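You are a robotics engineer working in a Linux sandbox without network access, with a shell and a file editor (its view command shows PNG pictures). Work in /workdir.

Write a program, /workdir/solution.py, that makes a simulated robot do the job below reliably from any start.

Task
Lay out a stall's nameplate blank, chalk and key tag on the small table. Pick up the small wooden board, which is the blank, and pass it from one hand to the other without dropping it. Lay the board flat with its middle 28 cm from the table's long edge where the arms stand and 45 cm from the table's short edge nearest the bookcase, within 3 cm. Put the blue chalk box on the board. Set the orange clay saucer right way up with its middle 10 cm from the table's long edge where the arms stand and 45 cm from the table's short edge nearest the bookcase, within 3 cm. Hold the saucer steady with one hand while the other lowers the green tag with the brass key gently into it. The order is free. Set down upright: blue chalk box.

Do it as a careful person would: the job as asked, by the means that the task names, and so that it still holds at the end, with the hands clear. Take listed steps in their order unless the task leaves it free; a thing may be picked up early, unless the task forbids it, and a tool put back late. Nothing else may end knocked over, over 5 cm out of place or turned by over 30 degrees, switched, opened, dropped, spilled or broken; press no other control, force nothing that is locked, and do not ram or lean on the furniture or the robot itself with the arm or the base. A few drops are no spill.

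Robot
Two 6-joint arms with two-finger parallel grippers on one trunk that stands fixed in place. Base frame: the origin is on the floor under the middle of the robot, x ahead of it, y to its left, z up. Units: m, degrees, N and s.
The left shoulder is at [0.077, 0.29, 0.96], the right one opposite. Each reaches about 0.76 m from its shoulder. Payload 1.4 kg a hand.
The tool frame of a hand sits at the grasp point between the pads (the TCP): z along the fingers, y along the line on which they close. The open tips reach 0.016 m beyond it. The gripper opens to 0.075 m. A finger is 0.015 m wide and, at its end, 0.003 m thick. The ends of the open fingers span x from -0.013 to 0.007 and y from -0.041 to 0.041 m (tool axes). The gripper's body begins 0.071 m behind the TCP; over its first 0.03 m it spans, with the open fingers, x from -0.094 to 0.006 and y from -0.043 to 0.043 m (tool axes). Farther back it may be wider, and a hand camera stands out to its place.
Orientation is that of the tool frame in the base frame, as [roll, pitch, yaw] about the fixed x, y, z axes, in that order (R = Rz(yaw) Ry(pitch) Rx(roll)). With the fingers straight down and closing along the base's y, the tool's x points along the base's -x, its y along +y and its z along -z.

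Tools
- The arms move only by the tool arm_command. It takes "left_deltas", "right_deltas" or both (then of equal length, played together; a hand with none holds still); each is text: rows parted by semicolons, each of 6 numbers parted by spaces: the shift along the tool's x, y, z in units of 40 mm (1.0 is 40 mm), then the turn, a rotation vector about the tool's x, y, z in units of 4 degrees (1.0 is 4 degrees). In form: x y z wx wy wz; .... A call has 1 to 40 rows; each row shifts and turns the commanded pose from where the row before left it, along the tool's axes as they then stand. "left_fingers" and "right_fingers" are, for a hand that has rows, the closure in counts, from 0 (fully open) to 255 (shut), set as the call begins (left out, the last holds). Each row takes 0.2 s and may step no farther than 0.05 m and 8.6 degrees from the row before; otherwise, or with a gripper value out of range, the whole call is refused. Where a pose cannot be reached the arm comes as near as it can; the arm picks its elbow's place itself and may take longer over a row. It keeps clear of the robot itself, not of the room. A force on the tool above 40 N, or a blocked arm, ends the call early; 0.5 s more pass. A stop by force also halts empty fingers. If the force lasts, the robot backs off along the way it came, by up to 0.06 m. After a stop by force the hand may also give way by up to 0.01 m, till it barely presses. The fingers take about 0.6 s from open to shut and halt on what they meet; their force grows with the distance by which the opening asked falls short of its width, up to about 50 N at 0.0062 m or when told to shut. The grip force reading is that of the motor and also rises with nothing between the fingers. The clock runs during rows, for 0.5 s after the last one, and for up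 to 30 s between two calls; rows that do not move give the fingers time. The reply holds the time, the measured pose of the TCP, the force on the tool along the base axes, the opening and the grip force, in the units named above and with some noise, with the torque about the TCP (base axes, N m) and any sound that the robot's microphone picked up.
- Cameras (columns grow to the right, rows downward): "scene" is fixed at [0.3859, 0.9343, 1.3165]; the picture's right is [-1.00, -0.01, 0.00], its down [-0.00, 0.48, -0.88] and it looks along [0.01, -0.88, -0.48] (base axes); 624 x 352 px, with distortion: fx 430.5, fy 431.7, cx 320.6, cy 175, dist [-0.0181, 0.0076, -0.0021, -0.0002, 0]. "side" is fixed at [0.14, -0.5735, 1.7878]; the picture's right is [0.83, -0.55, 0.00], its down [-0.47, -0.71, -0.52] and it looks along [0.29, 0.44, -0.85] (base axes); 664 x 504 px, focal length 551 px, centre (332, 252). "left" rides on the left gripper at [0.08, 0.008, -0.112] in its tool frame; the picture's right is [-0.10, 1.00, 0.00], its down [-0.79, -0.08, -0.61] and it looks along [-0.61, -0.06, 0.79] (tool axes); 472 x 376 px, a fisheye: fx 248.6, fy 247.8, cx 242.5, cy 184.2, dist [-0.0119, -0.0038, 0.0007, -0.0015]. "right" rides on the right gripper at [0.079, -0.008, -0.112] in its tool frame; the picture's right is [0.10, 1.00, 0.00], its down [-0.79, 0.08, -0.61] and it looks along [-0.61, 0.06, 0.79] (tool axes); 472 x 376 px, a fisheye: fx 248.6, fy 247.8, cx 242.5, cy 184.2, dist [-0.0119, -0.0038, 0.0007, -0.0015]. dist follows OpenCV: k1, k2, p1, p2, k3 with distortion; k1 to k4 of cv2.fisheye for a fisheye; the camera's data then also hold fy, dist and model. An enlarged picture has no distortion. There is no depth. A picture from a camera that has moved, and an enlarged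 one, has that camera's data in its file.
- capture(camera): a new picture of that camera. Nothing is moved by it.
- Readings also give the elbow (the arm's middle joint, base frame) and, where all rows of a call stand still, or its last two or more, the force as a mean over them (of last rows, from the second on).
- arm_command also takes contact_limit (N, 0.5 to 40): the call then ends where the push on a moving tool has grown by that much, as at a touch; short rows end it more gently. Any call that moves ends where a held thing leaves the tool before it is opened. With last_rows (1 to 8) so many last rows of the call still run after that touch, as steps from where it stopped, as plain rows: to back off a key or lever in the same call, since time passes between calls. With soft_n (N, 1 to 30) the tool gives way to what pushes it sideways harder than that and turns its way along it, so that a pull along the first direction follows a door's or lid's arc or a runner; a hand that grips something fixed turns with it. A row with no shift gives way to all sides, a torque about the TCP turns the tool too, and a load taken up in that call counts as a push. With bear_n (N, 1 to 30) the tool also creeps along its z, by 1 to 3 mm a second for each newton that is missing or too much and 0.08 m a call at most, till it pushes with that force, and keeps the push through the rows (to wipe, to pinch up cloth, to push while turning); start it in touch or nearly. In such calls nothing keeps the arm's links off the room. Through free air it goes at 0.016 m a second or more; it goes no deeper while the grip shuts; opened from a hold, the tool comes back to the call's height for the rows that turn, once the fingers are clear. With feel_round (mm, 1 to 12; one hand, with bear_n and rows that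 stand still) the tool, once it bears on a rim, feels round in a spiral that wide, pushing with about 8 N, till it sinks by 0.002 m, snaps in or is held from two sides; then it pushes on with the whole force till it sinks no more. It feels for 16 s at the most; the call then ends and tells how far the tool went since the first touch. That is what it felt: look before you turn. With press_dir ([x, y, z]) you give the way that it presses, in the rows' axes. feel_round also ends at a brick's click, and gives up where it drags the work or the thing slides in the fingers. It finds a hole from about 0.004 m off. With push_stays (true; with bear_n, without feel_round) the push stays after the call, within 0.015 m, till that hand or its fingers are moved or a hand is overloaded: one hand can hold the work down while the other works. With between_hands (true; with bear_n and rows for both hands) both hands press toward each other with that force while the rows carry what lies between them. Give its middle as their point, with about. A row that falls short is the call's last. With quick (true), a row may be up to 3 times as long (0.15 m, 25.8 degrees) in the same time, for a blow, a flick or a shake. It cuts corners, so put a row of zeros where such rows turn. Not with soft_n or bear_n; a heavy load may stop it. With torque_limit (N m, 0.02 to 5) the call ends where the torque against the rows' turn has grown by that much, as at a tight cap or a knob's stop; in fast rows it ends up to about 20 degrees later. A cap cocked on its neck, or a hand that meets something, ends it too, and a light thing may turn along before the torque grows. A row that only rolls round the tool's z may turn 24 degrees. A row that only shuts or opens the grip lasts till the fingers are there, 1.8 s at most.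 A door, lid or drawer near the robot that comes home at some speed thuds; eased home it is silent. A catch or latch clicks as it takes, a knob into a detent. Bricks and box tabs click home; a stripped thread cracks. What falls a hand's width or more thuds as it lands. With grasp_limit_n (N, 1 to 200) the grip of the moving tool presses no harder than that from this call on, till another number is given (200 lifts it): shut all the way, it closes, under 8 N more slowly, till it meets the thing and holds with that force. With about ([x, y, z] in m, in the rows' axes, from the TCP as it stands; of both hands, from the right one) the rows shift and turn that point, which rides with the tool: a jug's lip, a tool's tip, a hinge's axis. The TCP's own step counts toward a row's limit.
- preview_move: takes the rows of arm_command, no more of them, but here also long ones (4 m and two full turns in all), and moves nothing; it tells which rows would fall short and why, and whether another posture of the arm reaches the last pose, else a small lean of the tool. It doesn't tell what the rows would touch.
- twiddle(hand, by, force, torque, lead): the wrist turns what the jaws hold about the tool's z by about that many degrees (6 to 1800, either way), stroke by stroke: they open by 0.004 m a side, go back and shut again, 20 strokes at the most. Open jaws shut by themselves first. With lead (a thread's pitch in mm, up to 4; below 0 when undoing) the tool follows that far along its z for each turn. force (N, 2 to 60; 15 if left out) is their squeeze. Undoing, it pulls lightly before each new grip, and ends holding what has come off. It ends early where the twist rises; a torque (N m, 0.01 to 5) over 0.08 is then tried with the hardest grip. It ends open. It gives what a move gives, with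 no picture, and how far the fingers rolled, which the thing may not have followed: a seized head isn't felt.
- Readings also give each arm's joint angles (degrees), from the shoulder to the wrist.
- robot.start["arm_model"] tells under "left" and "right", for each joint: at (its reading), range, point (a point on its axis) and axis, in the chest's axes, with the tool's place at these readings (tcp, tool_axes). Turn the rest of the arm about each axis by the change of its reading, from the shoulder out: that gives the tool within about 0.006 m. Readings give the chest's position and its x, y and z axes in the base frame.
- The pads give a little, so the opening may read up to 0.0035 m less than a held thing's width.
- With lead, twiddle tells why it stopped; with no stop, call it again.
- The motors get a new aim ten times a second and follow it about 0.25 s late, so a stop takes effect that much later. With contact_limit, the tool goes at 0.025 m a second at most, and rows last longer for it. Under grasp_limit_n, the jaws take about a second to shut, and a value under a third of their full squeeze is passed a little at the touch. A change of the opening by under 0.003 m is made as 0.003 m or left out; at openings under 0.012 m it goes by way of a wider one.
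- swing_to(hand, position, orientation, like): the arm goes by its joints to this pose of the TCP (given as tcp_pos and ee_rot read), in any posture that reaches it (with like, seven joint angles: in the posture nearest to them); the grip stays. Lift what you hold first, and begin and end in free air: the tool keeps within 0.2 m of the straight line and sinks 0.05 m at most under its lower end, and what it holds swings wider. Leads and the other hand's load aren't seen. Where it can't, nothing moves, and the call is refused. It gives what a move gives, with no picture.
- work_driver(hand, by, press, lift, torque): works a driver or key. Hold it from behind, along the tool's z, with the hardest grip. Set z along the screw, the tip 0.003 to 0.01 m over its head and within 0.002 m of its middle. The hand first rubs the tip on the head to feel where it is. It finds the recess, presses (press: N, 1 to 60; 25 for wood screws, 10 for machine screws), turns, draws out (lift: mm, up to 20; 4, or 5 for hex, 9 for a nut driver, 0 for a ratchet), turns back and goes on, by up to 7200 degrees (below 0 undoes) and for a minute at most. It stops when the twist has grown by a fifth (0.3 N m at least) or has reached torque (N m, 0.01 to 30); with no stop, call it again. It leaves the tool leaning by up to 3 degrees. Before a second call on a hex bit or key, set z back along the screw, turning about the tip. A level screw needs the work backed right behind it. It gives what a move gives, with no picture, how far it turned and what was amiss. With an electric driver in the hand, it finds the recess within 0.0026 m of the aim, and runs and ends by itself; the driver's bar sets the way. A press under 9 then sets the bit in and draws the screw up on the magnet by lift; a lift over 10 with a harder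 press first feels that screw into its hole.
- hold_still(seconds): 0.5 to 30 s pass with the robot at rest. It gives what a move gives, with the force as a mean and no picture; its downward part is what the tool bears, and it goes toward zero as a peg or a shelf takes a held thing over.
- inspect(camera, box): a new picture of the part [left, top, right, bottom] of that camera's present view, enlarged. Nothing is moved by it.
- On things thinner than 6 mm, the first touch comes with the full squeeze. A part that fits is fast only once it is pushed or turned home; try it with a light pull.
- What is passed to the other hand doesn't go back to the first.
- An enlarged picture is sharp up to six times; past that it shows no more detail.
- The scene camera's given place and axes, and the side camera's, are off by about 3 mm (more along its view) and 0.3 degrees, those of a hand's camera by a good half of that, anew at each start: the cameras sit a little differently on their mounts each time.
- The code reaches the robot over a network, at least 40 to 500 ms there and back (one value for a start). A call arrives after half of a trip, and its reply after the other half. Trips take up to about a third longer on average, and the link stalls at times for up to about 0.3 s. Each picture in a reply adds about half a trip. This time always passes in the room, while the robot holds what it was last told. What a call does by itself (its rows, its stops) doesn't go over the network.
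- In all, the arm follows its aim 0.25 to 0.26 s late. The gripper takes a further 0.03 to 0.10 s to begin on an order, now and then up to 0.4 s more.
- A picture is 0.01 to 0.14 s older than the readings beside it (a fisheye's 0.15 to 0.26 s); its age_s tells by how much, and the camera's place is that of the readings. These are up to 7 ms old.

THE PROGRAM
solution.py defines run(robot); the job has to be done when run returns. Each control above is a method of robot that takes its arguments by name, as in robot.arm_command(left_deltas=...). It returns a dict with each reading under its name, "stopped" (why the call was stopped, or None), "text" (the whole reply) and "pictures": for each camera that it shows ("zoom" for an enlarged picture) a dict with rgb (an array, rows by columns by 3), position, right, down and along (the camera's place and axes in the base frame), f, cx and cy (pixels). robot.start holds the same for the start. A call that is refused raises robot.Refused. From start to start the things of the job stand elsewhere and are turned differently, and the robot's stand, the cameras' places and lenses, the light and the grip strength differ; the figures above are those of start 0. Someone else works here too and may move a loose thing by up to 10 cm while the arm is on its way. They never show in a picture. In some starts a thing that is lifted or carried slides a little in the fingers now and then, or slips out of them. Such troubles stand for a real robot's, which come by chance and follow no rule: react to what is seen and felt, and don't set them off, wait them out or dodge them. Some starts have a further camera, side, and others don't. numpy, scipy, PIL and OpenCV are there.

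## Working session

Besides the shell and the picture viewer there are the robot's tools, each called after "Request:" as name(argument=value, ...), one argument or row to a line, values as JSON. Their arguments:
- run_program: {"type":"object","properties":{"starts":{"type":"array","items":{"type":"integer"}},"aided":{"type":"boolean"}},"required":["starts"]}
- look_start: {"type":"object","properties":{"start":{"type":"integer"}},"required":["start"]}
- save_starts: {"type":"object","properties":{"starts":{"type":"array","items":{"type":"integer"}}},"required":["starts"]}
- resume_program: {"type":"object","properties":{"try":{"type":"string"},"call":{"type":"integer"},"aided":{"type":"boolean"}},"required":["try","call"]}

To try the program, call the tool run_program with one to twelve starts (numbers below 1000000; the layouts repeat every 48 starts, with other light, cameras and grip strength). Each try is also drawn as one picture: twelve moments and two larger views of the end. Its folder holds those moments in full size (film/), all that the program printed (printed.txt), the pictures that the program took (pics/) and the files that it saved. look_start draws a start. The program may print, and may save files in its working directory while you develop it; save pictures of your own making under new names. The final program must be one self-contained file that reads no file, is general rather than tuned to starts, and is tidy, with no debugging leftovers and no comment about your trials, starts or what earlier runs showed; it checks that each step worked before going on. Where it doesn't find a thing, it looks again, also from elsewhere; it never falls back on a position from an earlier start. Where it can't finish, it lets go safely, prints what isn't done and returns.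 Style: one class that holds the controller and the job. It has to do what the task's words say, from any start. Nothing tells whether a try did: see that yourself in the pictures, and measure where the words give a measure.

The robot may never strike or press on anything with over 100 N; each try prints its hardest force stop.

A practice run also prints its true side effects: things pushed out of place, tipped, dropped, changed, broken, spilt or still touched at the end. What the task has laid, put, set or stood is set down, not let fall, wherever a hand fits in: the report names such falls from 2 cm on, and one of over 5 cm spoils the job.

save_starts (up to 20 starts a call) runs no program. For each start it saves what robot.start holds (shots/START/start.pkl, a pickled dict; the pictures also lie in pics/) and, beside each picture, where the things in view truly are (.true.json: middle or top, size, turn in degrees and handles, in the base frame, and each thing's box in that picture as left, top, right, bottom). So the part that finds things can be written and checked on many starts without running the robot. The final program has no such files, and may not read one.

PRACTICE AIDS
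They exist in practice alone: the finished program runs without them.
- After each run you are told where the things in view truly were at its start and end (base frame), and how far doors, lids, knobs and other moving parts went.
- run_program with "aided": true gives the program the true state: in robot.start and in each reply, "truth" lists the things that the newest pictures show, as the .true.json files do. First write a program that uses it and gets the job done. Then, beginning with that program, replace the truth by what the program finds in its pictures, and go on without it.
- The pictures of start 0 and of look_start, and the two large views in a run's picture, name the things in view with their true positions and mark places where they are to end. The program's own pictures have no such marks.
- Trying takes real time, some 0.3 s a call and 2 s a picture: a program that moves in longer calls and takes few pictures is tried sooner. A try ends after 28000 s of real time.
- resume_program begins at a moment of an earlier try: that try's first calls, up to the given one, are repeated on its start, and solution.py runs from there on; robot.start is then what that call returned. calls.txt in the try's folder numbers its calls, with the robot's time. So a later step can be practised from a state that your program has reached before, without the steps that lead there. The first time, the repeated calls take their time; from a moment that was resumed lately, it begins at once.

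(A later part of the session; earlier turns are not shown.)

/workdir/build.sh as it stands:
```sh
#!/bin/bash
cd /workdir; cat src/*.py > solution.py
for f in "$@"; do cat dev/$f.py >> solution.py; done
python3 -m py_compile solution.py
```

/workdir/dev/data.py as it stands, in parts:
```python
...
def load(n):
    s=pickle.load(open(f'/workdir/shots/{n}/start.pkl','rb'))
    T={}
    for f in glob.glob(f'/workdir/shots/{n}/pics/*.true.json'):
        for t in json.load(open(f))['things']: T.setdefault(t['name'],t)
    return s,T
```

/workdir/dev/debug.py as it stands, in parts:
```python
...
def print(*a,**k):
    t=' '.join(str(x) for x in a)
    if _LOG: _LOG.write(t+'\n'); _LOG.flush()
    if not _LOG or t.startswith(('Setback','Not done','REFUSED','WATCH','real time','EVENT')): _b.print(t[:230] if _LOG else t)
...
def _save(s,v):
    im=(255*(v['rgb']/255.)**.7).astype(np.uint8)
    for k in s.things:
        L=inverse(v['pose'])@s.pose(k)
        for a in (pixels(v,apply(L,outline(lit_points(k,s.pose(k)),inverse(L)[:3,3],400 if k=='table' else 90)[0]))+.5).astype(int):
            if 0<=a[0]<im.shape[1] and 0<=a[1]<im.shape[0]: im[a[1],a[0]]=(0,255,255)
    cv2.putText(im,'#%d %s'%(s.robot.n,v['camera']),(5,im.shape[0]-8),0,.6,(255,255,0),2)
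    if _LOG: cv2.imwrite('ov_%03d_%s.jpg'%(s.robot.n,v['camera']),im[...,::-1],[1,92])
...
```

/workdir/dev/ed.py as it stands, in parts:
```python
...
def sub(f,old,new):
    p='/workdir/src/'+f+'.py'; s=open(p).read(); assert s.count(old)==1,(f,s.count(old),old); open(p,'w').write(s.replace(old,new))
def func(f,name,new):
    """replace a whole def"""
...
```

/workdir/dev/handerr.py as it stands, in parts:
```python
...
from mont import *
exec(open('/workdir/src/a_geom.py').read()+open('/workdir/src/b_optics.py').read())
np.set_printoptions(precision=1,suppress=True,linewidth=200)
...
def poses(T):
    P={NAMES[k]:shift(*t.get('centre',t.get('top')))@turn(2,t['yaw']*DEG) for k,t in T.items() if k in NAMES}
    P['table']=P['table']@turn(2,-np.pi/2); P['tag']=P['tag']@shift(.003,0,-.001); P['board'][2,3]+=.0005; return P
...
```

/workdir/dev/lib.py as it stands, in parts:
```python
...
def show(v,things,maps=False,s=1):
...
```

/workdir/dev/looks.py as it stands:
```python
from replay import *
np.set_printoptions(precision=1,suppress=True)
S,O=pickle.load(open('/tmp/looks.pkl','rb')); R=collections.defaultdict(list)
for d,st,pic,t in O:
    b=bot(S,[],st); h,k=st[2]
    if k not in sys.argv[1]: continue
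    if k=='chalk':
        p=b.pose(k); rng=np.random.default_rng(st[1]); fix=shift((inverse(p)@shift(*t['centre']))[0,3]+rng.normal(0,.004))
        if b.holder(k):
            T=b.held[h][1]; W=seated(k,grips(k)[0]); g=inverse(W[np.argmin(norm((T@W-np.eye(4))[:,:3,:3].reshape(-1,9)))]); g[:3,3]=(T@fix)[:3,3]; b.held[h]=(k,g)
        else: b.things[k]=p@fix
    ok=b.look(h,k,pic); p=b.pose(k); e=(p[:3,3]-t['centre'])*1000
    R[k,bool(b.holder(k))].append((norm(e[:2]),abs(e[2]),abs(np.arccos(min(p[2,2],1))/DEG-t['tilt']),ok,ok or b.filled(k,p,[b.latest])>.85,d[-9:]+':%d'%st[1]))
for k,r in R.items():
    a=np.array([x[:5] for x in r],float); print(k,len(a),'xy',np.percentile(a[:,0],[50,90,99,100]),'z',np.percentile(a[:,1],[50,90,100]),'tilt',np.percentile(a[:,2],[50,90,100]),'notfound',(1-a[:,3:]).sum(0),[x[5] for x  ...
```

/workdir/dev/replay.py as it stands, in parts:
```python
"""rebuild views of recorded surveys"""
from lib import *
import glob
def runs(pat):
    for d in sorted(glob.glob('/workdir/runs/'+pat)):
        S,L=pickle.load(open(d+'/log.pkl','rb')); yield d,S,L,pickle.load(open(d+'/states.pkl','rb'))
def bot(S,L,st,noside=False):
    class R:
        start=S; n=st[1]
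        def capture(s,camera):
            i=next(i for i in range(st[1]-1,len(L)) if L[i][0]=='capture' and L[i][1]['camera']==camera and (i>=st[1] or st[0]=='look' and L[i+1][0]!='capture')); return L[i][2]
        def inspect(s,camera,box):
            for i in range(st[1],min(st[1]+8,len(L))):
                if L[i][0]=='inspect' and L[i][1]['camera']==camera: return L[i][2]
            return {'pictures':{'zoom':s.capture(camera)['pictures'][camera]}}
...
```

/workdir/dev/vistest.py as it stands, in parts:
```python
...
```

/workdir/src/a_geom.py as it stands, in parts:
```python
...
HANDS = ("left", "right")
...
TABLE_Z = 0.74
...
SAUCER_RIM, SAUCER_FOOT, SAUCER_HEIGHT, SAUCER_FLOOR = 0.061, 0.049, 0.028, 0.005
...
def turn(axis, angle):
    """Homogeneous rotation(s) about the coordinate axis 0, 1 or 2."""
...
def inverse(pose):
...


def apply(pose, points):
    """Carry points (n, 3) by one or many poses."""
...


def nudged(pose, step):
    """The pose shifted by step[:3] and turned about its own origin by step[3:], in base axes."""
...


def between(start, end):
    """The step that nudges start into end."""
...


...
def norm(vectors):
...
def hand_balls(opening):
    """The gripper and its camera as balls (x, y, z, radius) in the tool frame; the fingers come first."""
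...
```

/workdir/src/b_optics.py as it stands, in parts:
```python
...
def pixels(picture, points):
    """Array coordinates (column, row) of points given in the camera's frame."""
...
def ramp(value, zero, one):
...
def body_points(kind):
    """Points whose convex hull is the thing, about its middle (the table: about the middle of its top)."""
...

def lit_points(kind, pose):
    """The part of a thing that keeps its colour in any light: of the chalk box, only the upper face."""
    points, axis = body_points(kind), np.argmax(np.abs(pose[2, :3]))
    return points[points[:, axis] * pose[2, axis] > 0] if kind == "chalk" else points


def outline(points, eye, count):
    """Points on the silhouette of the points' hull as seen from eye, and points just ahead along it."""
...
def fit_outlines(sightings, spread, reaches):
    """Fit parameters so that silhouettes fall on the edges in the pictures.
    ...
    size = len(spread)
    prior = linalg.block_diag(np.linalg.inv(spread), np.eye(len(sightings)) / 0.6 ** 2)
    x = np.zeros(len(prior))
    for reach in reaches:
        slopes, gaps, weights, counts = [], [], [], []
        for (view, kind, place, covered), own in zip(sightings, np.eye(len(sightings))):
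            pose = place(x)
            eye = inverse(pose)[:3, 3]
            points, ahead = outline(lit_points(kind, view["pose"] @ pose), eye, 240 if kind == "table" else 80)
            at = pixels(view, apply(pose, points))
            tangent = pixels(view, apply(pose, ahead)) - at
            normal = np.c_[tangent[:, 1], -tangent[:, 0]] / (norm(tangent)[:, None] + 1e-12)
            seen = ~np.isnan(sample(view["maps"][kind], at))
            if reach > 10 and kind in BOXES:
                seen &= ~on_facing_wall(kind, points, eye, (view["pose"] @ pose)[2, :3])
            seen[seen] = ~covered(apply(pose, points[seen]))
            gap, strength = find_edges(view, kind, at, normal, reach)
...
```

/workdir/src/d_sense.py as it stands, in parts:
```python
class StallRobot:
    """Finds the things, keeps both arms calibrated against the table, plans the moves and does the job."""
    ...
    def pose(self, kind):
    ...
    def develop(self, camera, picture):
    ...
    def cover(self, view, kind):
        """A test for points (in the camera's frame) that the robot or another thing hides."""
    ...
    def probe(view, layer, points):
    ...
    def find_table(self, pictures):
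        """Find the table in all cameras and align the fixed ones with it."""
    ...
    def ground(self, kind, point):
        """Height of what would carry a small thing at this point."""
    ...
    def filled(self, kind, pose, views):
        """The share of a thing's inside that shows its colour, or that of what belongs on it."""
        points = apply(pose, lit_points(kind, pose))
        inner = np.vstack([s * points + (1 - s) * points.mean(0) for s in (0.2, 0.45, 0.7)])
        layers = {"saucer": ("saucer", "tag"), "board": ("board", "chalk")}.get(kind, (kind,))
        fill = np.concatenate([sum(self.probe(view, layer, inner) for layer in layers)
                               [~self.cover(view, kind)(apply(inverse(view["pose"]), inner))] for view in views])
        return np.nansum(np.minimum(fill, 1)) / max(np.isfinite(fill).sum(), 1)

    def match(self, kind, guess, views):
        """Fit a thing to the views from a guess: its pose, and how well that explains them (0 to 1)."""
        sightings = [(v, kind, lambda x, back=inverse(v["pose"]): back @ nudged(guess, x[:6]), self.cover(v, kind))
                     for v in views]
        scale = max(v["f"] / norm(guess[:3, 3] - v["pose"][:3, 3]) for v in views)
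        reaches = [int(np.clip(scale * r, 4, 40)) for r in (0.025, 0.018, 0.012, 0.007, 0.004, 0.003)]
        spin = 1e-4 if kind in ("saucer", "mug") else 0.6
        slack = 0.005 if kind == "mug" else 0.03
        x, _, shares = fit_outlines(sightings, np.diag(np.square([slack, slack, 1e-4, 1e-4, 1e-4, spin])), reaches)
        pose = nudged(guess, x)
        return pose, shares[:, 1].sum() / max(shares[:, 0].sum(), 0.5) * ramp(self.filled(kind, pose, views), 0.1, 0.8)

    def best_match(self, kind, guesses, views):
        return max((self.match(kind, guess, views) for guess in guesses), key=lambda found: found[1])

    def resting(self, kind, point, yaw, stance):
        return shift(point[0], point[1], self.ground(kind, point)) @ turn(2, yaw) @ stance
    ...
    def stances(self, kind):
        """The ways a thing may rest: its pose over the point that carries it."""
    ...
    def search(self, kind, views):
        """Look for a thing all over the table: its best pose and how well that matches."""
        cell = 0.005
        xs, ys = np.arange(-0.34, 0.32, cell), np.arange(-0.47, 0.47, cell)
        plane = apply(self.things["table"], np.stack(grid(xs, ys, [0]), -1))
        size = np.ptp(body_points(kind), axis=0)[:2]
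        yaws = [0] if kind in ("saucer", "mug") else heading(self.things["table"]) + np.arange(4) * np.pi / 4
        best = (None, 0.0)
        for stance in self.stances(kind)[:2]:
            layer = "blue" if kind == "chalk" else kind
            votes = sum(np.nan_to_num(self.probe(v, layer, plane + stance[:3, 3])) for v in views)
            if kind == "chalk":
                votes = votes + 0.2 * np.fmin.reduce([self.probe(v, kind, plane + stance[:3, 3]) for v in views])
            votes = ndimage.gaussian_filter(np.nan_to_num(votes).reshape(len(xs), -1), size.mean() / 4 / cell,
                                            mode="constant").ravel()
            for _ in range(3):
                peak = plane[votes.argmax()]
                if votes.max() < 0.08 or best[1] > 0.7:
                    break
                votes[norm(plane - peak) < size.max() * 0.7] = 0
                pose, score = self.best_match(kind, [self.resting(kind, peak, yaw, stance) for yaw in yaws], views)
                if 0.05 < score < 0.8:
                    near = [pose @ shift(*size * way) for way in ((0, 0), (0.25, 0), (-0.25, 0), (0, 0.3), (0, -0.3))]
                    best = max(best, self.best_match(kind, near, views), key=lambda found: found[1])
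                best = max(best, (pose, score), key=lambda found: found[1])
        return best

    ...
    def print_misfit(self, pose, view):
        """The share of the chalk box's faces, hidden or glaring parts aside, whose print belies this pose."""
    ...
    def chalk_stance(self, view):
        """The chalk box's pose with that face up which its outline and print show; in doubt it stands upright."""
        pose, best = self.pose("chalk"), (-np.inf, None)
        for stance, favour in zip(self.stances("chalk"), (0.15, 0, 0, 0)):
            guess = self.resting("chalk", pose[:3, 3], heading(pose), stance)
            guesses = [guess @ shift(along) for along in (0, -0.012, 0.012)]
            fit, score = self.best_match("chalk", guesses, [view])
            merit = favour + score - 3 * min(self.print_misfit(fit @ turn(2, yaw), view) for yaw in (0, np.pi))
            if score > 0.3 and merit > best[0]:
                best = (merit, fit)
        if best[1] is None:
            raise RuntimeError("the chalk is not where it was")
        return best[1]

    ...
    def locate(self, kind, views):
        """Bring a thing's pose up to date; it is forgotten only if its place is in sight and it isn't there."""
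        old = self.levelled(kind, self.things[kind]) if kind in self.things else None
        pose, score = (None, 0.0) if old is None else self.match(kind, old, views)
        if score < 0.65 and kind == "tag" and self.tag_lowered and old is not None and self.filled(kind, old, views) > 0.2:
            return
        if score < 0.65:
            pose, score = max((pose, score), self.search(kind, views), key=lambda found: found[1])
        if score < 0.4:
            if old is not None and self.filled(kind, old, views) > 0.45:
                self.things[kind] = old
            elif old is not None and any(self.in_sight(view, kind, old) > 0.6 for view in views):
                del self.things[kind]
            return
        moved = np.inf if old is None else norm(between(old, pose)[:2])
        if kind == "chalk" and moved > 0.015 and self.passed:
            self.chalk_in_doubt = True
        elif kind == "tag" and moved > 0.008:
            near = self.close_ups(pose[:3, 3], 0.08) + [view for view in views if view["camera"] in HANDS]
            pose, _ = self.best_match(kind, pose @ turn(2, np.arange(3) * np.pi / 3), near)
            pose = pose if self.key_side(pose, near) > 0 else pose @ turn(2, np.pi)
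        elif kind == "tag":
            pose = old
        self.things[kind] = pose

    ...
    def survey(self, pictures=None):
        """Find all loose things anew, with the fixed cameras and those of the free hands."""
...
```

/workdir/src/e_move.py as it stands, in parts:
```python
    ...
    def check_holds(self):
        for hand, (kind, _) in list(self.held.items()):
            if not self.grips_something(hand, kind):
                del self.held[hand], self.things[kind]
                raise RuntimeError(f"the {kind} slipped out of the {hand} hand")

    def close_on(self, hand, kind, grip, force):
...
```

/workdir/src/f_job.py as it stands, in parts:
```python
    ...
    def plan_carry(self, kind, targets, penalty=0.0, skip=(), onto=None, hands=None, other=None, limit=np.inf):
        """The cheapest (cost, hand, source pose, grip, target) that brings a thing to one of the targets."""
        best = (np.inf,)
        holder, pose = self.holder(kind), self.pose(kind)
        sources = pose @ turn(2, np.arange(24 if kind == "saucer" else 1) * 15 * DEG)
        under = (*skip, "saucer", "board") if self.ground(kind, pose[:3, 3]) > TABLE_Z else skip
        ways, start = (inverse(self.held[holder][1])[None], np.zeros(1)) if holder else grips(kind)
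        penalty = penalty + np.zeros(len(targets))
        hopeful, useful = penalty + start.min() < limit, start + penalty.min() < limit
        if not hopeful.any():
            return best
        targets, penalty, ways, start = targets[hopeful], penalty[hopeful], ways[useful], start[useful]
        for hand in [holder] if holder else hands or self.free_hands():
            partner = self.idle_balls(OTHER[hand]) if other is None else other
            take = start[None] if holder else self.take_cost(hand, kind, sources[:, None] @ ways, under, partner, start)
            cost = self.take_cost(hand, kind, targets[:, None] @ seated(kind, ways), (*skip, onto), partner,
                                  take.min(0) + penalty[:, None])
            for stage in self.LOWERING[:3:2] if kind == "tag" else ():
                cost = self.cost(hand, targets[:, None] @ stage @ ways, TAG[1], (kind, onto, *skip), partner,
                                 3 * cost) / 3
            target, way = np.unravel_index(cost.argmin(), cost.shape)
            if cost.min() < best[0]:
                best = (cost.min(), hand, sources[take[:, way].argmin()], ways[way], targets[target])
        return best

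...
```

```bash
cd /workdir/dev; export OMP_NUM_THREADS=1 OPENBLAS_NUM_THREADS=1; grep -n "lit_points" *.py | cut -c1-160; python3 - <<'E'
from ed import *
sub('b_optics.py','''def lit_points(kind, pose):
    """The part of a thing that keeps its colour in any light: of the chalk box, only the upper face."""
    points, axis = body_points(kind), np.argmax(np.abs(pose[2, :3]))
    return points[points[:, axis] * pose[2, axis] > 0] if kind == "chalk" else points
''','''def lit_points(view, kind, pose):
    """The part of a thing that keeps its colour in any light: of the chalk box seen from near, only the upper face."""
    points, axis = body_points(kind), np.argmax(np.abs(pose[2, :3]))
    return points[points[:, axis] * pose[2, axis] > 0] if kind == "chalk" and view["camera"] in HANDS else points
''')
sub('b_optics.py','outline(lit_points(kind, view["pose"] @ pose)','outline(lit_points(view, kind, view["pose"] @ pose)')
sub('d_sense.py','''        points = apply(pose, lit_points(kind, pose))
        inner = np.vstack([s * points + (1 - s) * points.mean(0) for s in (0.2, 0.45, 0.7)])
        layers = {"saucer": ("saucer", "tag"), "board": ("board", "chalk")}.get(kind, (kind,))
        fill = np.concatenate([sum(self.probe(view, layer, inner) for layer in layers)
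                               [~self.cover(view, kind)(apply(inverse(view["pose"]), inner))] for view in views])
''','''        layers = {"saucer": ("saucer", "tag"), "board": ("board", "chalk")}.get(kind, (kind,))
        fill = []
        for view in views:
            points = apply(pose, lit_points(view, kind, pose))
            inner = np.vstack([s * points + (1 - s) * points.mean(0) for s in (0.2, 0.45, 0.7)])
            clear = ~self.cover(view, kind)(apply(inverse(view["pose"]), inner))
            fill.extend(sum(self.probe(view, layer, inner) for layer in layers)[clear])
''')
E
sed -i 's/lit_points(k,s.pose(k))/lit_points(v,k,s.pose(k))/' debug.py; cat ed.py; cat lib.py | head -30
```

```text
debug.py:54:        for a in (pixels(v,apply(L,outline(lit_points(k,s.pose(k)),inverse(L)[:3,3],400 if k=='table' else 90)[0]))+.5).astype(int):
lib.py:11:        for a in ((pixels(v,apply(L,outline(lit_points(k,P),inverse(L)[:3,3],400 if k=='table' else 70)[0]))+.5)*s).astype(int):
import re
def sub(f,old,new):
    p='/workdir/src/'+f+'.py'; s=open(p).read(); assert s.count(old)==1,(f,s.count(old),old); open(p,'w').write(s.replace(old,new))
def func(f,name,new):
    """replace a whole def"""
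    p='/workdir/src/'+f+'.py'; L=open(p).read().split('\n')
    i=[k for k,l in enumerate(L) if re.match(r'(    )?def %s\('%name,l)]; assert len(i)==1,(name,i); i=i[0]
    ind=len(L[i])-len(L[i].lstrip()); j=i+1
    while j<len(L) and (not L[j].strip() or len(L[j])-len(L[j].lstrip())>ind): j+=1
    while not L[j-1].strip(): j-=1
    L[i:j+(not new.strip())]=new.strip('\n').split('\n') if new.strip() else []; open(p,'w').write('\n'.join(L))
import sys,time; sys.path.insert(0,'/workdir/dev')
from handerr import *
exec(''.join(open('/workdir/src/'+f+'.py').read() for f in('a_geom','b_optics','c_grips','d_sense','e_move','f_job')))
def show(v,things,maps=False,s=1):
    if maps:
        im=sum(np.nan_to_num(v['maps'][k])[...,None]*np.array(c) for k,c in dict(table=(110,110,60),board=(145,100,0),saucer=(255,0,0),tag=(0,255,0),chalk=(60,60,110),blue=(0,0,145)).items()).clip(0,255).astype(np.uint8)
    else: im=(255*(v['rgb']/255.)**.65).astype(np.uint8)
    im=cv2.resize(im,None,fx=s,fy=s)
    for k,P in things.items():
        L=inverse(v['pose'])@P
        for a in ((pixels(v,apply(L,outline(lit_points(k,P),inverse(L)[:3,3],400 if k=='table' else 70)[0]))+.5)*s).astype(int):
            if 0<=a[0]<im.shape[1] and 0<=a[1]<im.shape[0]: im[a[1],a[0]]=(0,255,255)
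    return imTraceback (most recent call last):
  File "<stdin>", line 2, in <module>
  File "/workdir/dev/ed.py", line 3, in sub
    p='/workdir/src/'+f+'.py'; s=open(p).read(); assert s.count(old)==1,(f,s.count(old),old); open(p,'w').write(s.replace(old,new))
                                 ~~~~^^^
FileNotFoundError: [Errno 2] No such file or directory: '/workdir/src/b_optics.py.py'
```

```bash
cd /workdir/dev; export OMP_NUM_THREADS=1 OPENBLAS_NUM_THREADS=1; sed -i 's/lit_points(k,P)/lit_points(v,k,P)/' lib.py; python3 - <<'E'
from ed import *
sub('b_optics','''def lit_points(kind, pose):
    """The part of a thing that keeps its colour in any light: of the chalk box, only the upper face."""
    points, axis = body_points(kind), np.argmax(np.abs(pose[2, :3]))
    return points[points[:, axis] * pose[2, axis] > 0] if kind == "chalk" else points
''','''def lit_points(view, kind, pose):
    """The part of a thing that keeps its colour in any light: of the chalk box seen from near, only the upper face."""
    points, axis = body_points(kind), np.argmax(np.abs(pose[2, :3]))
    return points[points[:, axis] * pose[2, axis] > 0] if kind == "chalk" and view["camera"] in HANDS else points
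''')
sub('b_optics','outline(lit_points(kind, view["pose"] @ pose)','outline(lit_points(view, kind, view["pose"] @ pose)')
sub('d_sense','''        points = apply(pose, lit_points(kind, pose))
        inner = np.vstack([s * points + (1 - s) * points.mean(0) for s in (0.2, 0.45, 0.7)])
        layers = {"saucer": ("saucer", "tag"), "board": ("board", "chalk")}.get(kind, (kind,))
        fill = np.concatenate([sum(self.probe(view, layer, inner) for layer in layers)
                               [~self.cover(view, kind)(apply(inverse(view["pose"]), inner))] for view in views])
''','''        layers = {"saucer": ("saucer", "tag"), "board": ("board", "chalk")}.get(kind, (kind,))
        fill = []
        for view in views:
            points = apply(pose, lit_points(view, kind, pose))
            inner = np.vstack([s * points + (1 - s) * points.mean(0) for s in (0.2, 0.45, 0.7)])
            clear = ~self.cover(view, kind)(apply(inverse(view["pose"]), inner))
            fill.extend(sum(self.probe(view, layer, inner) for layer in layers)[clear])
''')
E
(timeout 560 python3 vistest.py "range(0,48)" 1 > /tmp/v1.txt 2>&1 &) ; timeout 560 python3 vistest.py "range(0,48)" 0 > /tmp/v0.txt 2>&1; sleep 3; echo side; cat /tmp/v0.txt; echo noside; cat /tmp/v1.txt
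```

```text
side
19  boa 1/-0/1.00 tab 2/-0/0.00 cha 4/-55/0.54 sau 2/0/0.92 tag 1/-2/0.97 mug 1/0/0.78 11 7.1
21  boa 6/0/0.96 tab 12/0/0.00 cha 6/-53/0.69 sau 5/0/0.97 tag 7/-15/0.97 mug 6/0/0.87 7 5.9
25  boa 1/-0/0.94 tab 2/0/0.00 cha 3/-53/0.72 sau 2/0/0.97 tag 1/8/0.94 mug 1/0/0.79 8 3.9
44  boa 11/0/0.87 tab 9/-0/0.00 cha 7/53/0.73 sau 7/0/0.91 tag 7/8/0.94 mug 11/0/0.90 8 4.3
board [[0.6, 0.9, 2.3, 6.3, 11.1], [0.0, 0.0, 0.3, 0.8, 2.2], [74.2, 89.0, 96.5, 99.6, 100.0]]
table [[0.4, 1.3, 3.6, 8.7, 12.1], [0.0, 0.0, 0.1, 0.2, 0.2], [0.0, 0.0, 0.0, 0.0, 0.0]]
chalk [[0.1, 0.9, 2.6, 6.5, 9.5], [0.0, 0.2, 0.5, 2.5, 55.1], [54.5, 68.8, 76.1, 83.6, 94.4]]
saucer [[1.2, 1.8, 2.8, 5.4, 7.9], [0.0, 0.0, 0.0, 0.0, 0.0], [79.2, 89.2, 95.4, 98.0, 98.9]]
tag [[0.4, 0.9, 2.5, 5.7, 8.4], [0.0, 1.5, 8.1, 22.5, 71.6], [79.7, 90.0, 97.1, 98.8, 100.0]]
mug [[0.4, 0.8, 2.2, 6.3, 11.1], [0.0, 0.0, 0.0, 0.0, 0.0], [50.6, 58.9, 73.1, 87.5, 93.8]]
noside
4  boa 16/-2/0.91 tab 5/0/0.00 cha 4/1/0.96 sau 3/0/0.99 tag 3/19/1.00 mug 16/0/1.00 9 1.8
19  boa 3/-0/0.98 tab 1/-0/0.00 cha 19/53/0.23 sau 2/0/0.88 tag 0/1/0.98 mug 3/0/0.82 14 5.9
24  boa 4/-1/0.99 tab 1/0/0.00 cha 3/-54/0.70 sau 2/0/0.94 tag 2/-5/0.95 mug 4/0/0.91 10 4.3
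25  boa 4/-1/0.90 tab 1/0/0.00 cha 4/53/0.70 sau 2/0/0.97 tag 1/1/0.92 mug 4/0/1.00 8 3.7
29  boa 6/3/0.90 tab 7/-0/0.00 cha 5/59/0.50 sau 5/0/0.95 tag 5/-73/0.87 mug 6/0/0.76 10 3.4
47  boa 6/-0/0.92 tab 0/0/0.00 cha 5/53/0.69 sau 1/0/0.96 tag 2/-16/0.97 mug 6/0/0.84 9 3.8
board [[0.5, 1.7, 4.3, 8.3, 15.7], [0.0, 0.3, 0.7, 2.3, 4.8], [85.3, 89.6, 97.2, 99.3, 100.0]]
table [[0.1, 1.3, 3.7, 7.9, 12.1], [0.0, 0.0, 0.2, 0.4, 0.5], [0.0, 0.0, 0.0, 0.0, 0.0]]
chalk [[0.4, 1.4, 3.0, 8.2, 19.1], [0.0, 0.1, 0.5, 20.6, 58.7], [22.6, 64.0, 72.8, 81.6, 97.5]]
saucer [[0.3, 1.2, 2.5, 5.1, 8.5], [0.0, 0.0, 0.0, 0.0, 0.0], [78.3, 87.4, 95.3, 97.8, 99.1]]
tag [[0.2, 0.6, 2.5, 5.8, 9.6], [0.3, 0.9, 9.5, 28.9, 73.3], [80.3, 87.1, 97.1, 99.2, 100.0]]
mug [[0.1, 1.6, 4.3, 8.3, 15.7], [0.0, 0.0, 0.0, 0.0, 0.0], [33.8, 64.6, 78.3, 98.5, 100.0]]
```

```bash
cd /workdir/dev; export OMP_NUM_THREADS=1 OPENBLAS_NUM_THREADS=1; python3 - <<'E'
from ed import *
sub('b_optics','''    return points[points[:, axis] * pose[2, axis] > 0] if kind == "chalk" and view["camera"] in HANDS else points
''','''    near = norm(view["pose"][:3, 3] - pose[:3, 3]) < 0.3
    return points[points[:, axis] * pose[2, axis] > 0] if kind == "chalk" and near else points
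''')
sub('d_sense','for stance in self.stances(kind)[:2]:','for stance in self.stances(kind)[:2 if kind == "board" else 1]:')
sub('d_sense','''        if kind == "chalk" and moved > 0.015 and self.passed:
            self.chalk_in_doubt = True
''','''        if kind == "chalk" and moved > 0.015:
            self.chalk_in_doubt |= self.passed
''')
sub('d_sense','''        elif kind == "tag":
            pose = old
''','''        elif kind == "tag" or kind == "chalk" and old[2, 2] < 0.9:
            pose = old
''')
sub('e_move','''                del self.held[hand], self.things[kind]
''','''                del self.held[hand], self.things[kind]
                self.chalk_in_doubt |= kind == "chalk"
''')
E
(timeout 560 python3 vistest.py "range(0,48)" 1 > /tmp/v1.txt 2>&1 &) ; timeout 560 python3 vistest.py "range(0,48)" 0 > /tmp/v0.txt 2>&1; sleep 3; echo side; cat /tmp/v0.txt; echo noside; cat /tmp/v1.txt
```

```text
side
37  boa 2/-1/0.93 tab 2/-0/0.00 cha 31/-0/0.57 sau 2/0/0.97 tag 2/-25/0.95 mug 2/0/0.55 7 4.2
board [[0.6, 0.9, 2.3, 6.3, 11.1], [0.0, 0.0, 0.3, 0.8, 2.2], [74.2, 89.0, 96.5, 99.6, 100.0]]
table [[0.4, 1.3, 3.6, 8.7, 12.1], [0.0, 0.0, 0.1, 0.2, 0.2], [0.0, 0.0, 0.0, 0.0, 0.0]]
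chalk [[0.2, 0.5, 2.3, 6.5, 31.4], [0.0, 0.1, 0.5, 1.4, 4.1], [56.8, 74.7, 88.9, 97.9, 99.3]]
saucer [[1.2, 1.8, 2.8, 5.4, 7.9], [0.0, 0.0, 0.0, 0.0, 0.0], [79.2, 89.2, 95.4, 98.0, 98.9]]
tag [[0.4, 0.9, 2.5, 5.7, 8.4], [0.0, 1.5, 8.1, 22.5, 71.6], [79.7, 90.0, 97.1, 98.8, 100.0]]
mug [[0.4, 0.8, 2.2, 6.3, 11.1], [0.0, 0.0, 0.0, 0.0, 0.0], [50.6, 58.9, 73.1, 87.5, 93.8]]
noside
4  boa 16/-2/0.91 tab 5/0/0.00 cha 2/2/0.83 sau 3/0/0.99 tag 3/19/1.00 mug 16/0/1.00 9 2.2
29  boa 6/3/0.90 tab 7/-0/0.00 cha 4/-10/0.61 sau 5/0/0.95 tag 5/-73/0.87 mug 6/0/0.76 10 3.0
37  boa 4/-2/0.88 tab 3/-0/0.00 cha 31/-1/0.60 sau 3/0/0.98 tag 2/-13/0.94 mug 4/0/0.67 8 3.0
board [[0.5, 1.7, 4.3, 8.3, 15.7], [0.0, 0.3, 0.7, 2.3, 4.8], [85.3, 89.6, 97.2, 99.3, 100.0]]
table [[0.1, 1.3, 3.7, 7.9, 12.1], [0.0, 0.0, 0.2, 0.4, 0.5], [0.0, 0.0, 0.0, 0.0, 0.0]]
chalk [[0.2, 1.0, 2.3, 7.2, 31.3], [0.0, 0.1, 0.5, 1.8, 9.5], [60.2, 73.1, 90.5, 99.5, 100.0]]
saucer [[0.3, 1.2, 2.5, 5.1, 8.5], [0.0, 0.0, 0.0, 0.0, 0.0], [78.3, 87.4, 95.3, 97.8, 99.1]]
tag [[0.2, 0.6, 2.5, 5.8, 9.6], [0.3, 0.9, 9.5, 28.9, 73.3], [80.3, 87.1, 97.1, 99.2, 100.0]]
mug [[0.1, 1.6, 4.3, 8.3, 15.7], [0.0, 0.0, 0.0, 0.0, 0.0], [33.8, 64.6, 76.4, 98.5, 100.0]]
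```

```bash
cd /workdir/dev; export OMP_NUM_THREADS=1 OPENBLAS_NUM_THREADS=1; cat > t3.py <<'E'
from lib import *
StallRobot.close_ups=lambda s,p,r: [s.develop(c,s.robot.start['pictures'][c]) for c in s.fixed]
rows=[]
for n in eval(sys.argv[1]):
    S,T=load(n); P=poses(T)
    del S['pictures']['side']
    class R: start=S
    b=StallRobot(R); b.find_table(S['pictures']); V=b.survey(S['pictures'])
    print(n,[ (v['camera'],round(b.match('chalk',P['chalk'],[v])[1],2), round(norm(v['pose'][:3,3]-P['chalk'][:3,3]),2)) for v in V], b.match('chalk',P['chalk'],V)[1], between(P['chalk'],b.match('chalk',P['chalk'],V)[0])*U)
    t=[]
    for v in V:
        c=pixels(v,apply(inverse(v['pose']),P['chalk'][None,:3,3]))[0]
        for m in (0,1):
            im=show(v,{'chalk':b.things['chalk']},m,3)
            t.append(cv2.getRectSubPix(im,(300,300),tuple(map(float,c*3))))
    rows.append(np.hstack(t))
cv2.imwrite('m.png',np.vstack(rows)[...,::-1])
E
python3 t3.py "[37,29]"
```

```text
37 [('scene', np.float64(0.9), np.float64(1.66)), ('left', np.float64(0.79), np.float64(0.56)), ('right', np.float64(1.0), np.float64(0.38))] 0.5909090909090908 [ 4.   7.9  0.  -0.  -0.  -0.7]
29 [('scene', np.float64(0.86), np.float64(1.21)), ('left', np.float64(1.0), np.float64(0.43)), ('right', np.float64(1.0), np.float64(0.51))] 0.6083333333333333 [ 0.3 14.8 -0.   0.  -0.  -2.1]
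```

View /workdir/dev/m.png

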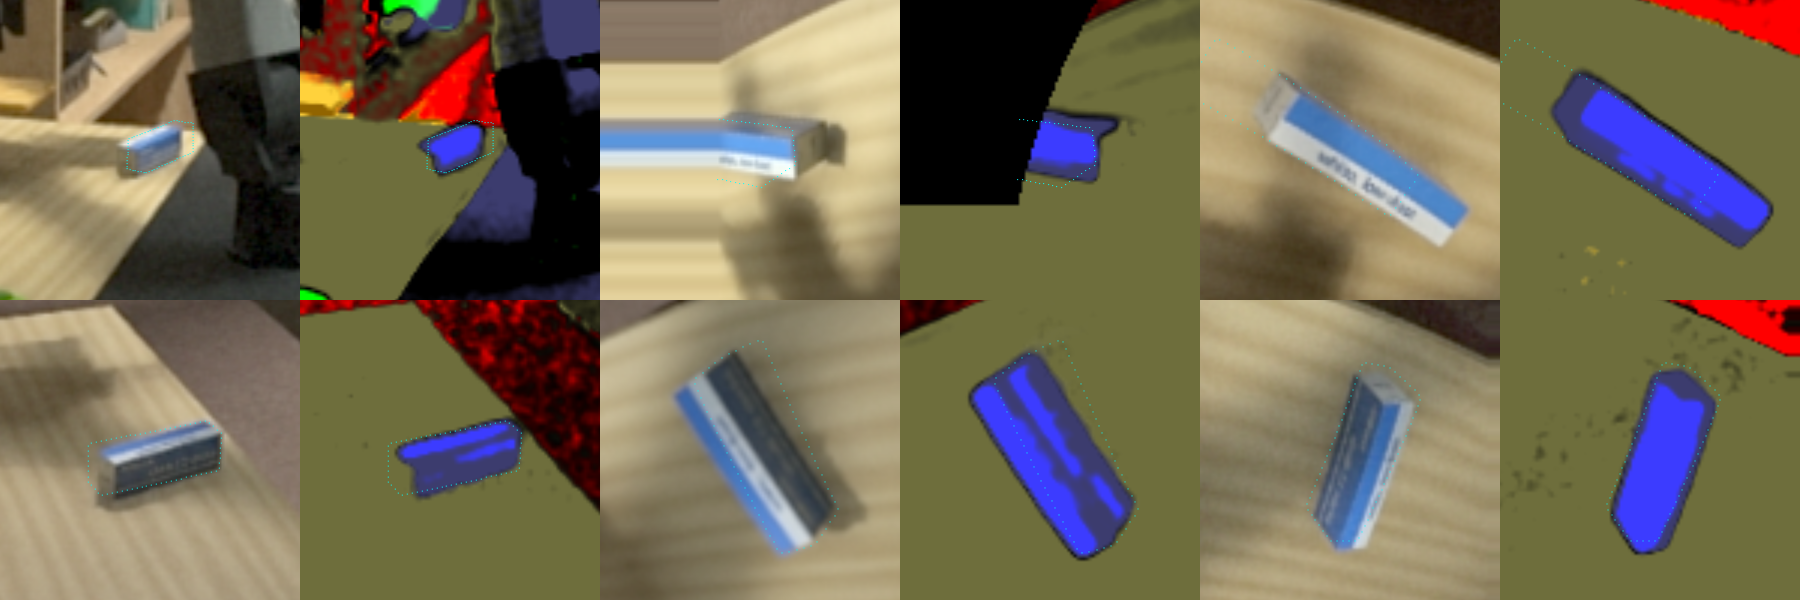

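```bash
cd /workdir/dev; export OMP_NUM_THREADS=1 OPENBLAS_NUM_THREADS=1; cp -r ../src /tmp/src_before_viewslack; python3 - <<'E'
from ed import *
func('d_sense','match','''
    def match(self, kind, guess, views):
        """Fit a thing to the views, each of which may be a little off: its pose, and how well that fits (0 to 1)."""
        def place(index, x):
            return inverse(views[index]["pose"]) @ nudged(guess, x[:6] + np.r_[x[6 + 3 * index:][:3], 0, 0, 0])

        sightings = [(v, kind, functools.partial(place, i), self.cover(v, kind)) for i, v in enumerate(views)]
        scale = max(v["f"] / norm(guess[:3, 3] - v["pose"][:3, 3]) for v in views)
        reaches = [int(np.clip(scale * r, 4, 40)) for r in (0.025, 0.018, 0.012, 0.007, 0.004, 0.003)]
        spin = 1e-4 if kind in ("saucer", "mug") else 0.6
        slack = 0.005 if kind == "mug" else 0.03
        offsets = np.repeat([0.004 if v["camera"] in HANDS else 0.002 for v in views], 3)
        x, _, shares = fit_outlines(sightings, np.diag(np.r_[slack, slack, [1e-4] * 3, spin, offsets] ** 2), reaches)
        pose = nudged(guess, x[:6])
        return pose, shares[:, 1].sum() / max(shares[:, 0].sum(), 0.5) * ramp(self.filled(kind, pose, views), 0.1, 0.8)
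''')
E
(timeout 560 python3 vistest.py "range(0,48)" 1 > /tmp/v1.txt 2>&1 &) ; time timeout 560 python3 vistest.py "range(0,48)" 0 > /tmp/v0.txt 2>&1; sleep 3; echo side; cat /tmp/v0.txt; echo noside; cat /tmp/v1.txt
```

```text
side
board [[0.5, 0.8, 2.2, 6.3, 8.3], [0.0, 0.0, 0.1, 0.4, 0.6], [87.9, 94.2, 98.4, 100.0, 100.0]]
table [[0.4, 1.3, 3.6, 8.7, 12.1], [0.0, 0.0, 0.1, 0.2, 0.2], [0.0, 0.0, 0.0, 0.0, 0.0]]
chalk [[0.4, 0.6, 2.2, 5.9, 9.3], [0.0, 0.1, 0.4, 0.8, 1.0], [61.5, 77.8, 94.1, 99.6, 100.0]]
saucer [[1.2, 1.9, 2.7, 6.0, 9.5], [0.0, 0.0, 0.0, 0.0, 0.0], [88.8, 93.2, 96.8, 99.0, 100.0]]
tag [[0.2, 0.9, 2.5, 5.6, 6.9], [0.8, 1.4, 7.6, 23.5, 72.8], [89.6, 94.6, 97.5, 98.8, 100.0]]
mug [[0.1, 0.6, 2.2, 6.3, 8.3], [0.0, 0.0, 0.0, 0.0, 0.0], [50.6, 58.9, 73.8, 87.3, 92.7]]
noside
4  boa 15/-1/0.91 tab 5/0/0.00 cha 2/1/0.83 sau 3/0/0.99 tag 2/8/1.00 mug 15/0/1.00 9 1.8
board [[0.5, 1.4, 3.5, 7.7, 15.4], [0.0, 0.0, 0.4, 1.1, 3.4], [84.9, 91.5, 98.3, 100.0, 100.0]]
table [[0.1, 1.3, 3.7, 7.9, 12.1], [0.0, 0.0, 0.2, 0.4, 0.5], [0.0, 0.0, 0.0, 0.0, 0.0]]
chalk [[0.4, 1.1, 2.2, 5.1, 9.1], [0.0, 0.1, 0.4, 1.0, 7.8], [67.4, 78.6, 93.3, 99.6, 100.0]]
saucer [[0.6, 1.0, 2.7, 4.7, 8.7], [0.0, 0.0, 0.0, 0.0, 0.0], [86.7, 92.5, 96.4, 98.7, 100.0]]
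tag [[0.6, 1.5, 2.5, 4.5, 8.9], [0.9, 3.1, 8.8, 27.8, 53.3], [91.2, 94.4, 97.5, 100.0, 100.0]]
mug [[0.2, 1.3, 3.5, 7.7, 15.4], [0.0, 0.0, 0.0, 0.0, 0.0], [52.8, 66.1, 80.7, 97.0, 100.0]]
real	2m22.086s
user	2m15.618s
sys	0m0.500s
```

```bash
cd /workdir; ./build.sh debug; cd dev; export OMP_NUM_THREADS=1 OPENBLAS_NUM_THREADS=1; cat stance2.py; (timeout 500 python3 looks.py chalk > /tmp/l.txt 2>&1 &); timeout 250 python3 stance2.py '016*' 2>&1 | tail -30 | cut -c1-200; timeout 250 python3 stance2.py '020*' 2>&1 | tail -20 | cut -c1-200; sleep 20; tail -12 /tmp/l.txt | cut -c1-200
```

```text
from replay import *
import re
np.set_printoptions(precision=2,suppress=True,linewidth=200)
for d,S,L,ST in runs(sys.argv[1]):
    for m in re.finditer(r'#(\d+) look (\w+) None[^\n]*\nEVENT stance[^\n]*(tilt \d+)',open(d+'/log.txt').read()):
        n=int(m.group(1))-1; st=[s for s in ST if s[1]==n][-1]; b=bot(S,L,st); h=m.group(2)
        p=b.things['chalk']; b.look(h,picture=L[n][2]['pictures'][h]); v=b.latest; r=[]
        for s_ in b.stances('chalk'):
            g=b.resting('chalk',p[:3,3],heading(p),s_)
            f,s=b.best_match('chalk',[g@shift(a) for a in(0,-.012,.012)],[v]); r.append((s,min(b.print_misfit(f@turn(2,y),v) for y in(0,np.pi))))
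        r=np.array(r); o=b.chalk_stance(v); print(d[-9:],n,m.group(3),'sil',r[:,0],'mis',r[:,1],'-> %.0f'%(np.arctan2(o[2,1],o[2,2])/DEG))
start1100 134 tilt 180 sil [1.   0.43 1.   0.43] mis [0.5  0.17 0.   0.17] -> 180
start1102 125 tilt 0 sil [1.   0.44 1.   0.44] mis [0.04 0.32 0.46 0.57] -> 0
start1105 171 tilt 0 sil [1.   0.54 1.   0.54] mis [0.03 0.31 0.47 0.56] -> -0
start1106 138 tilt 16 sil [0.88 0.79 0.88 0.79] mis [0.06 0.32 0.44 0.33] -> -0
start1106 185 tilt 16 sil [0.92 0.86 0.92 0.86] mis [0.06 0.31 0.44 0.33] -> -0
start1106 215 tilt 0 sil [1.  0.4 1.  0.4] mis [0.03 0.31 0.47 0.55] -> 0
start1109 197 tilt 0 sil [1.   0.45 1.   0.45] mis [0.04 0.29 0.46 0.54] -> -0
start1109 220 tilt 0 sil [1.   0.47 1.   0.47] mis [0.04 0.3  0.46 0.55] -> 0
start1109 252 tilt 0 sil [1.  0.4 1.  0.4] mis [0.04 0.31 0.46 0.56] -> -0
start1105 83 tilt 0 sil [1.   0.47 1.   0.47] mis [0.04 0.32 0.46 0.43] -> 0
start1105 102 tilt 0 sil [1.   0.49 1.   0.49] mis [0.03 0.33 0.47 0.43] -> 0
start1105 142 tilt 6 sil [0.53 0.38 0.53 0.38] mis [0.2 0.2 0.2 0.2] -> 0
start1105 149 tilt 6 sil [0.53 0.35 0.53 0.35] mis [0.2 0.2 0.2 0.2] -> 0
start1105 167 tilt 6 sil [0.5  0.38 0.5  0.38] mis [0.2 0.2 0.2 0.2] -> -0
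start1106 99 tilt 0 sil [0.   0.42 0.   0.42] mis [0.2  0.59 0.2  0.34] -> -90
start1106 106 tilt 0 sil [1.   0.47 1.   0.47] mis [0.03 0.38 0.47 0.38] -> -0
start1109 141 tilt 0 sil [1.   0.38 1.   0.38] mis [0.04 0.54 0.46 0.29] -> 0
start1111 161 tilt 0 sil [1.   0.47 1.   0.47] mis [0.03 0.39 0.47 0.36] -> -0
start1114 105 tilt 90 sil [0.6 1.  0.6 1. ] mis [0.2  0.47 0.3  0.3 ] -> -0
start1114 149 tilt 90 sil [0.52 1.   0.52 1.  ] mis [0.32 0.34 0.2  0.12] -> -90
start1120 98 tilt 0 sil [1.   0.49 1.   0.49] mis [0.04 0.28 0.46 0.53] -> 0
start1124 95 tilt 0 sil [1.   0.51 1.   0.51] mis [0.03 0.38 0.47 0.4 ] -> -0
start1124 124 tilt 90 sil [0.57 1.   0.57 1.  ] mis [0.43 0.46 0.44 0.24] -> -90
start1124 211 tilt 64 sil [0.45 0.92 0.45 0.92] mis [0.45 0.43 0.4  0.3 ] -> -90
```

```bash
cd /workdir/dev; export OMP_NUM_THREADS=1 OPENBLAS_NUM_THREADS=1; python3 - <<'E'
from ed import *
sub('d_sense','''            merit = favour + score - 3 * min(self.print_misfit(fit @ turn(2, yaw), view) for yaw in (0, np.pi))
            if score > 0.3 and merit > best[0]:
''','''            merit = favour + score - min(self.print_misfit(fit @ turn(2, yaw), view) for yaw in (0, np.pi))
            if favour + score > 0.6 and merit > best[0]:
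''')
E
cd ..; ./build.sh debug; cd dev; timeout 250 python3 stance2.py '0[12][06]_*' 2>&1 | awk '{print $1,$2,$4,$NF}' | tr '\n' ';'; echo; tail -12 /tmp/l.txt | cut -c1-200
```

```text
start1100 134 180 180;start1102 125 0 0;start1105 171 0 -0;start1106 138 16 -0;start1106 185 16 -0;start1106 215 0 0;start1109 197 0 -0;start1109 220 0 0;start1109 252 0 -0;start1105 83 0 0;start1105 102 0 0;start1105 142 6 0;start1105 149 6 0;start1105 167 6 -0;Traceback (most call last):;File "/workdir/dev/stance2.py", 11, <module>;r=np.array(r); o=b.chalk_stance(v); %.0f'%(np.arctan2(o[2,1],o[2,2])/DEG)) %.0f'%(np.arctan2(o[2,1],o[2,2])/DEG));~~~~~~~~~~~~~~^^^   ~~~~~~~~~~~~~~^^^;File "<string>", 771, chalk_stance;RuntimeError: the is was;
('chalk', False) 239 xy [ 3.6  7.7 12.  14.2] z [0.  0.1 0.3] tilt [0. 0. 0.] notfound [1. 0.] ['start1109:207', 'start1109:230']
('chalk', True) 130 xy [ 3.8  7.3  9.3 10.7] z [1.  2.3 5.3] tilt [0.7 2.4 6.5] notfound [12.  4.] ['start1104:115', 'start1105:189', 'start1106:200', 'start1106:202']
```

```bash
cd /workdir/dev; export OMP_NUM_THREADS=1 OPENBLAS_NUM_THREADS=1; python3 - <<'E'
from ed import *
sub('f_job','''        penalty = penalty + np.zeros(len(targets))
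''','''        if not holder and self.ground(kind, pose[:3, 3]) == TABLE_Z + SAUCER_FLOOR:
            tips = apply(inverse(self.pose("saucer")) @ pose @ ways, hand_balls(self.JAWS[kind])[:4, :3])
            start = np.where(norm(tips[..., :2]).max(-1) < SAUCER_RIM - 0.007, start, np.inf)
        penalty = penalty + np.zeros(len(targets))
''')
E
cd ..; ./build.sh debug; cd dev; (timeout 575 python3 mock.py "range(0,48,4)" q > /tmp/m0.txt 2>&1 &); timeout 570 python3 mock.py "range(1,48,4)" q > /tmp/m1.txt 2>&1; sleep 5; cat /tmp/m0.txt /tmp/m1.txt | cut -c1-200
```

```text
0 rss 153 calls 136 248s cpu 12 3.32l 1.75l 0.60r 0.59l 0.00l 0.97l 0.71l 
4 rss 156 calls 135 244s cpu 20 3.02l 2.40l 1.22r 0.09r 0.25l 6.98l 1.25l 
8 rss 159 calls 139 252s cpu 13 3.78l 1.99l 1.23r 0.02l 0.00l 0.85l 0.64l 
12 rss 182 calls 140 259s cpu 16 1.82l 1.34l 0.35r 0.14r 0.00l 0.77l 0.43l 
16 rss 185 calls 137 249s cpu 14 1.44l 1.09l 0.29r 0.38r 0.00l 0.84l 0.49l 
20 rss 185 calls 140 258s cpu 12 3.32l 2.03l 0.93r 0.47r 0.00l 0.80l 0.44l 
24 rss 188 calls 140 264s cpu 11 2.51l 1.21l 0.27r 0.26l 0.00l 1.08l 0.64l 
28 rss 188 calls 139 250s cpu 14 1.72l 1.34l 0.56r 0.21r 0.00l 0.84l 0.58l 
32 rss 191 calls 137 253s cpu 20 5.03l 4.23l 3.10r 0.11l 0.59l 1.30l 0.49l 
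36 rss 191 calls 131 242s cpu 14 5.01l 3.42l 2.40r 0.34l 0.00l 2.29l 0.43l 
40 rss 191 calls 137 255s cpu 15 1.57l 1.21l 0.41r 0.25r 2.40l 0.71l 0.56l 
44 rss 194 calls 138 257s cpu 17 3.68r 2.31r 0.85l 0.59r 0.00l 0.84l 0.49l 
1 rss 153 calls 141 275s cpu 26 2.22l 1.66l 0.79r 0.61r 0.00l 3.11l 1.63l 
5 rss 177 calls 129 256s cpu 20 2.93r 1.98r 0.85l 0.76r 0.00l 2.21l 0.67l 
9 rss 180 calls 143 261s cpu 14 4.21r 2.02r 0.89l 0.00l 0.01l 3.36l 2.74l 
13 rss 180 calls 134 248s cpu 12 3.09l 1.79l 0.40r 0.38l 0.00l 2.50l 1.71l 
17 rss 183 calls 136 252s cpu 17 2.15l 1.04l 0.25r 0.30r 0.00l 0.84l 0.49l 
21 rss 185 calls 131 243s cpu 10 4.59l 3.71l 2.32r 0.27r 0.00l 0.84l 0.49l 
25 rss 185 calls 139 254s cpu 18 1.64l 1.26l 0.27r 0.02r 0.00l 0.94l 0.67l 
29 rss 185 calls 128 239s cpu 11 2.19l 1.58l 0.81r 0.85r 0.07l 0.84l 0.49l 
33 rss 188 calls 137 251s cpu 14 1.36l 1.00l 0.16r 0.38r 0.21l 3.79l 0.68l 
37 rss 188 calls 139 253s cpu 16 4.10l 2.53l 0.98r 0.19r 0.00l 3.29l 1.11l 
41 rss 191 calls 137 252s cpu 13 1.37l 0.99l 0.14r 0.38r 0.71l 8.53l 0.40l 
45 rss 191 calls 133 244s cpu 14 3.27l 1.94l 1.06r 0.59r 0.00l 0.91l 0.66l 
```

```bash
cd /workdir; ./build.sh; awk 'length>120{print FILENAME":"FNR": "length": "$0}' src/*.py; python3 -m pycodestyle --max-line-length=120 solution.py 2>&1 | head; python3 -m pyflakes solution.py 2>&1 | head; python3 - <<'E'
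import re
s=open('/workdir/solution.py').read()
for m in re.finditer(r'([^\n]*)\n(\n*)(def |class |@)',s):
    if len(m.group(2))!=2 and not m.group(1).startswith('@'): print('blank',len(m.group(2)),s[m.end()-4:m.end()+30].split('\n')[0])
for m in re.finditer(r'[^\n]\n(\n*)    (def |# ----|@)',s):
    if len(m.group(1))!=1: print('blank in class',len(m.group(1)),s[m.end()-4:m.end()+30].split('\n')[0])
names=set(re.findall(r'def (\w+)',s))|set(re.findall(r'\b([A-Z][A-Z_]+)\b',s))|set(re.findall(r'self\.(\w+) =',s))
print([n for n in names if len(re.findall(r'\b'+n+r'\b',s))<2])
E
```

```text
src/b_optics.py:126: 123:             covered[near] = (solid_distance(points[near, None] - back[..., None] * rays[near, None], solid) < 0.004).any(1)
src/c_grips.py:32: 122:         return (shift(0.0557, 0, 0.006) @ turn(1, SAUCER_FLARE + skew) @ shift(z=0.008 * skew - 0.01) @ pinch(side, tilt),
src/d_sense.py:135: 122:         """An arm as balls: 14 of the links, then the fingers from their tips, the gripper's body, and 4 of the camera."""
src/d_sense.py:391: 123:         if score < 0.65 and kind == "tag" and self.tag_lowered and old is not None and self.filled(kind, old, views) > 0.2:
src/d_sense.py:480: 125:             x, after, shares = fit_outlines(sightings, linalg.block_diag(before, np.diag(slack ** 2)), (34, 24, 14, 8, 5, 5))
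src/e_move.py:35: 121:             cost[batch] += np.where(gap > 0.002, 1.5 * ramp(gap, 0.03, 0.002) ** 2 + 3 * ramp(gap, 0.007, 0.002), np.inf)
src/f_job.py:129: 122:             take = second_cost[twos, None] + self.reach_cost(taker, tools) + self.reach_cost(taker, tools @ self.STANDOFF)
src/f_job.py:130: 122:             apart = ball_gap(carry_balls(firsts[ones, None], hand_balls(OPEN)), carry_balls(ways[twos], hand_balls(OPEN)))
src/f_job.py:214: 121:             if any(self.put_aside(name) for name in sorted(costs) if costs[name] >= min(least + 2, max(costs.values()))):
python3.13: No module named pycodestyle
python3.13: No module named pyflakes
blank 0 def body_points(kind):
blank in class 0 def ring(a, b, z, power=1.0):
blank in class 0 def probe(view, layer, points):
['__init__', 'run', 'BORDER_CONSTANT']
```

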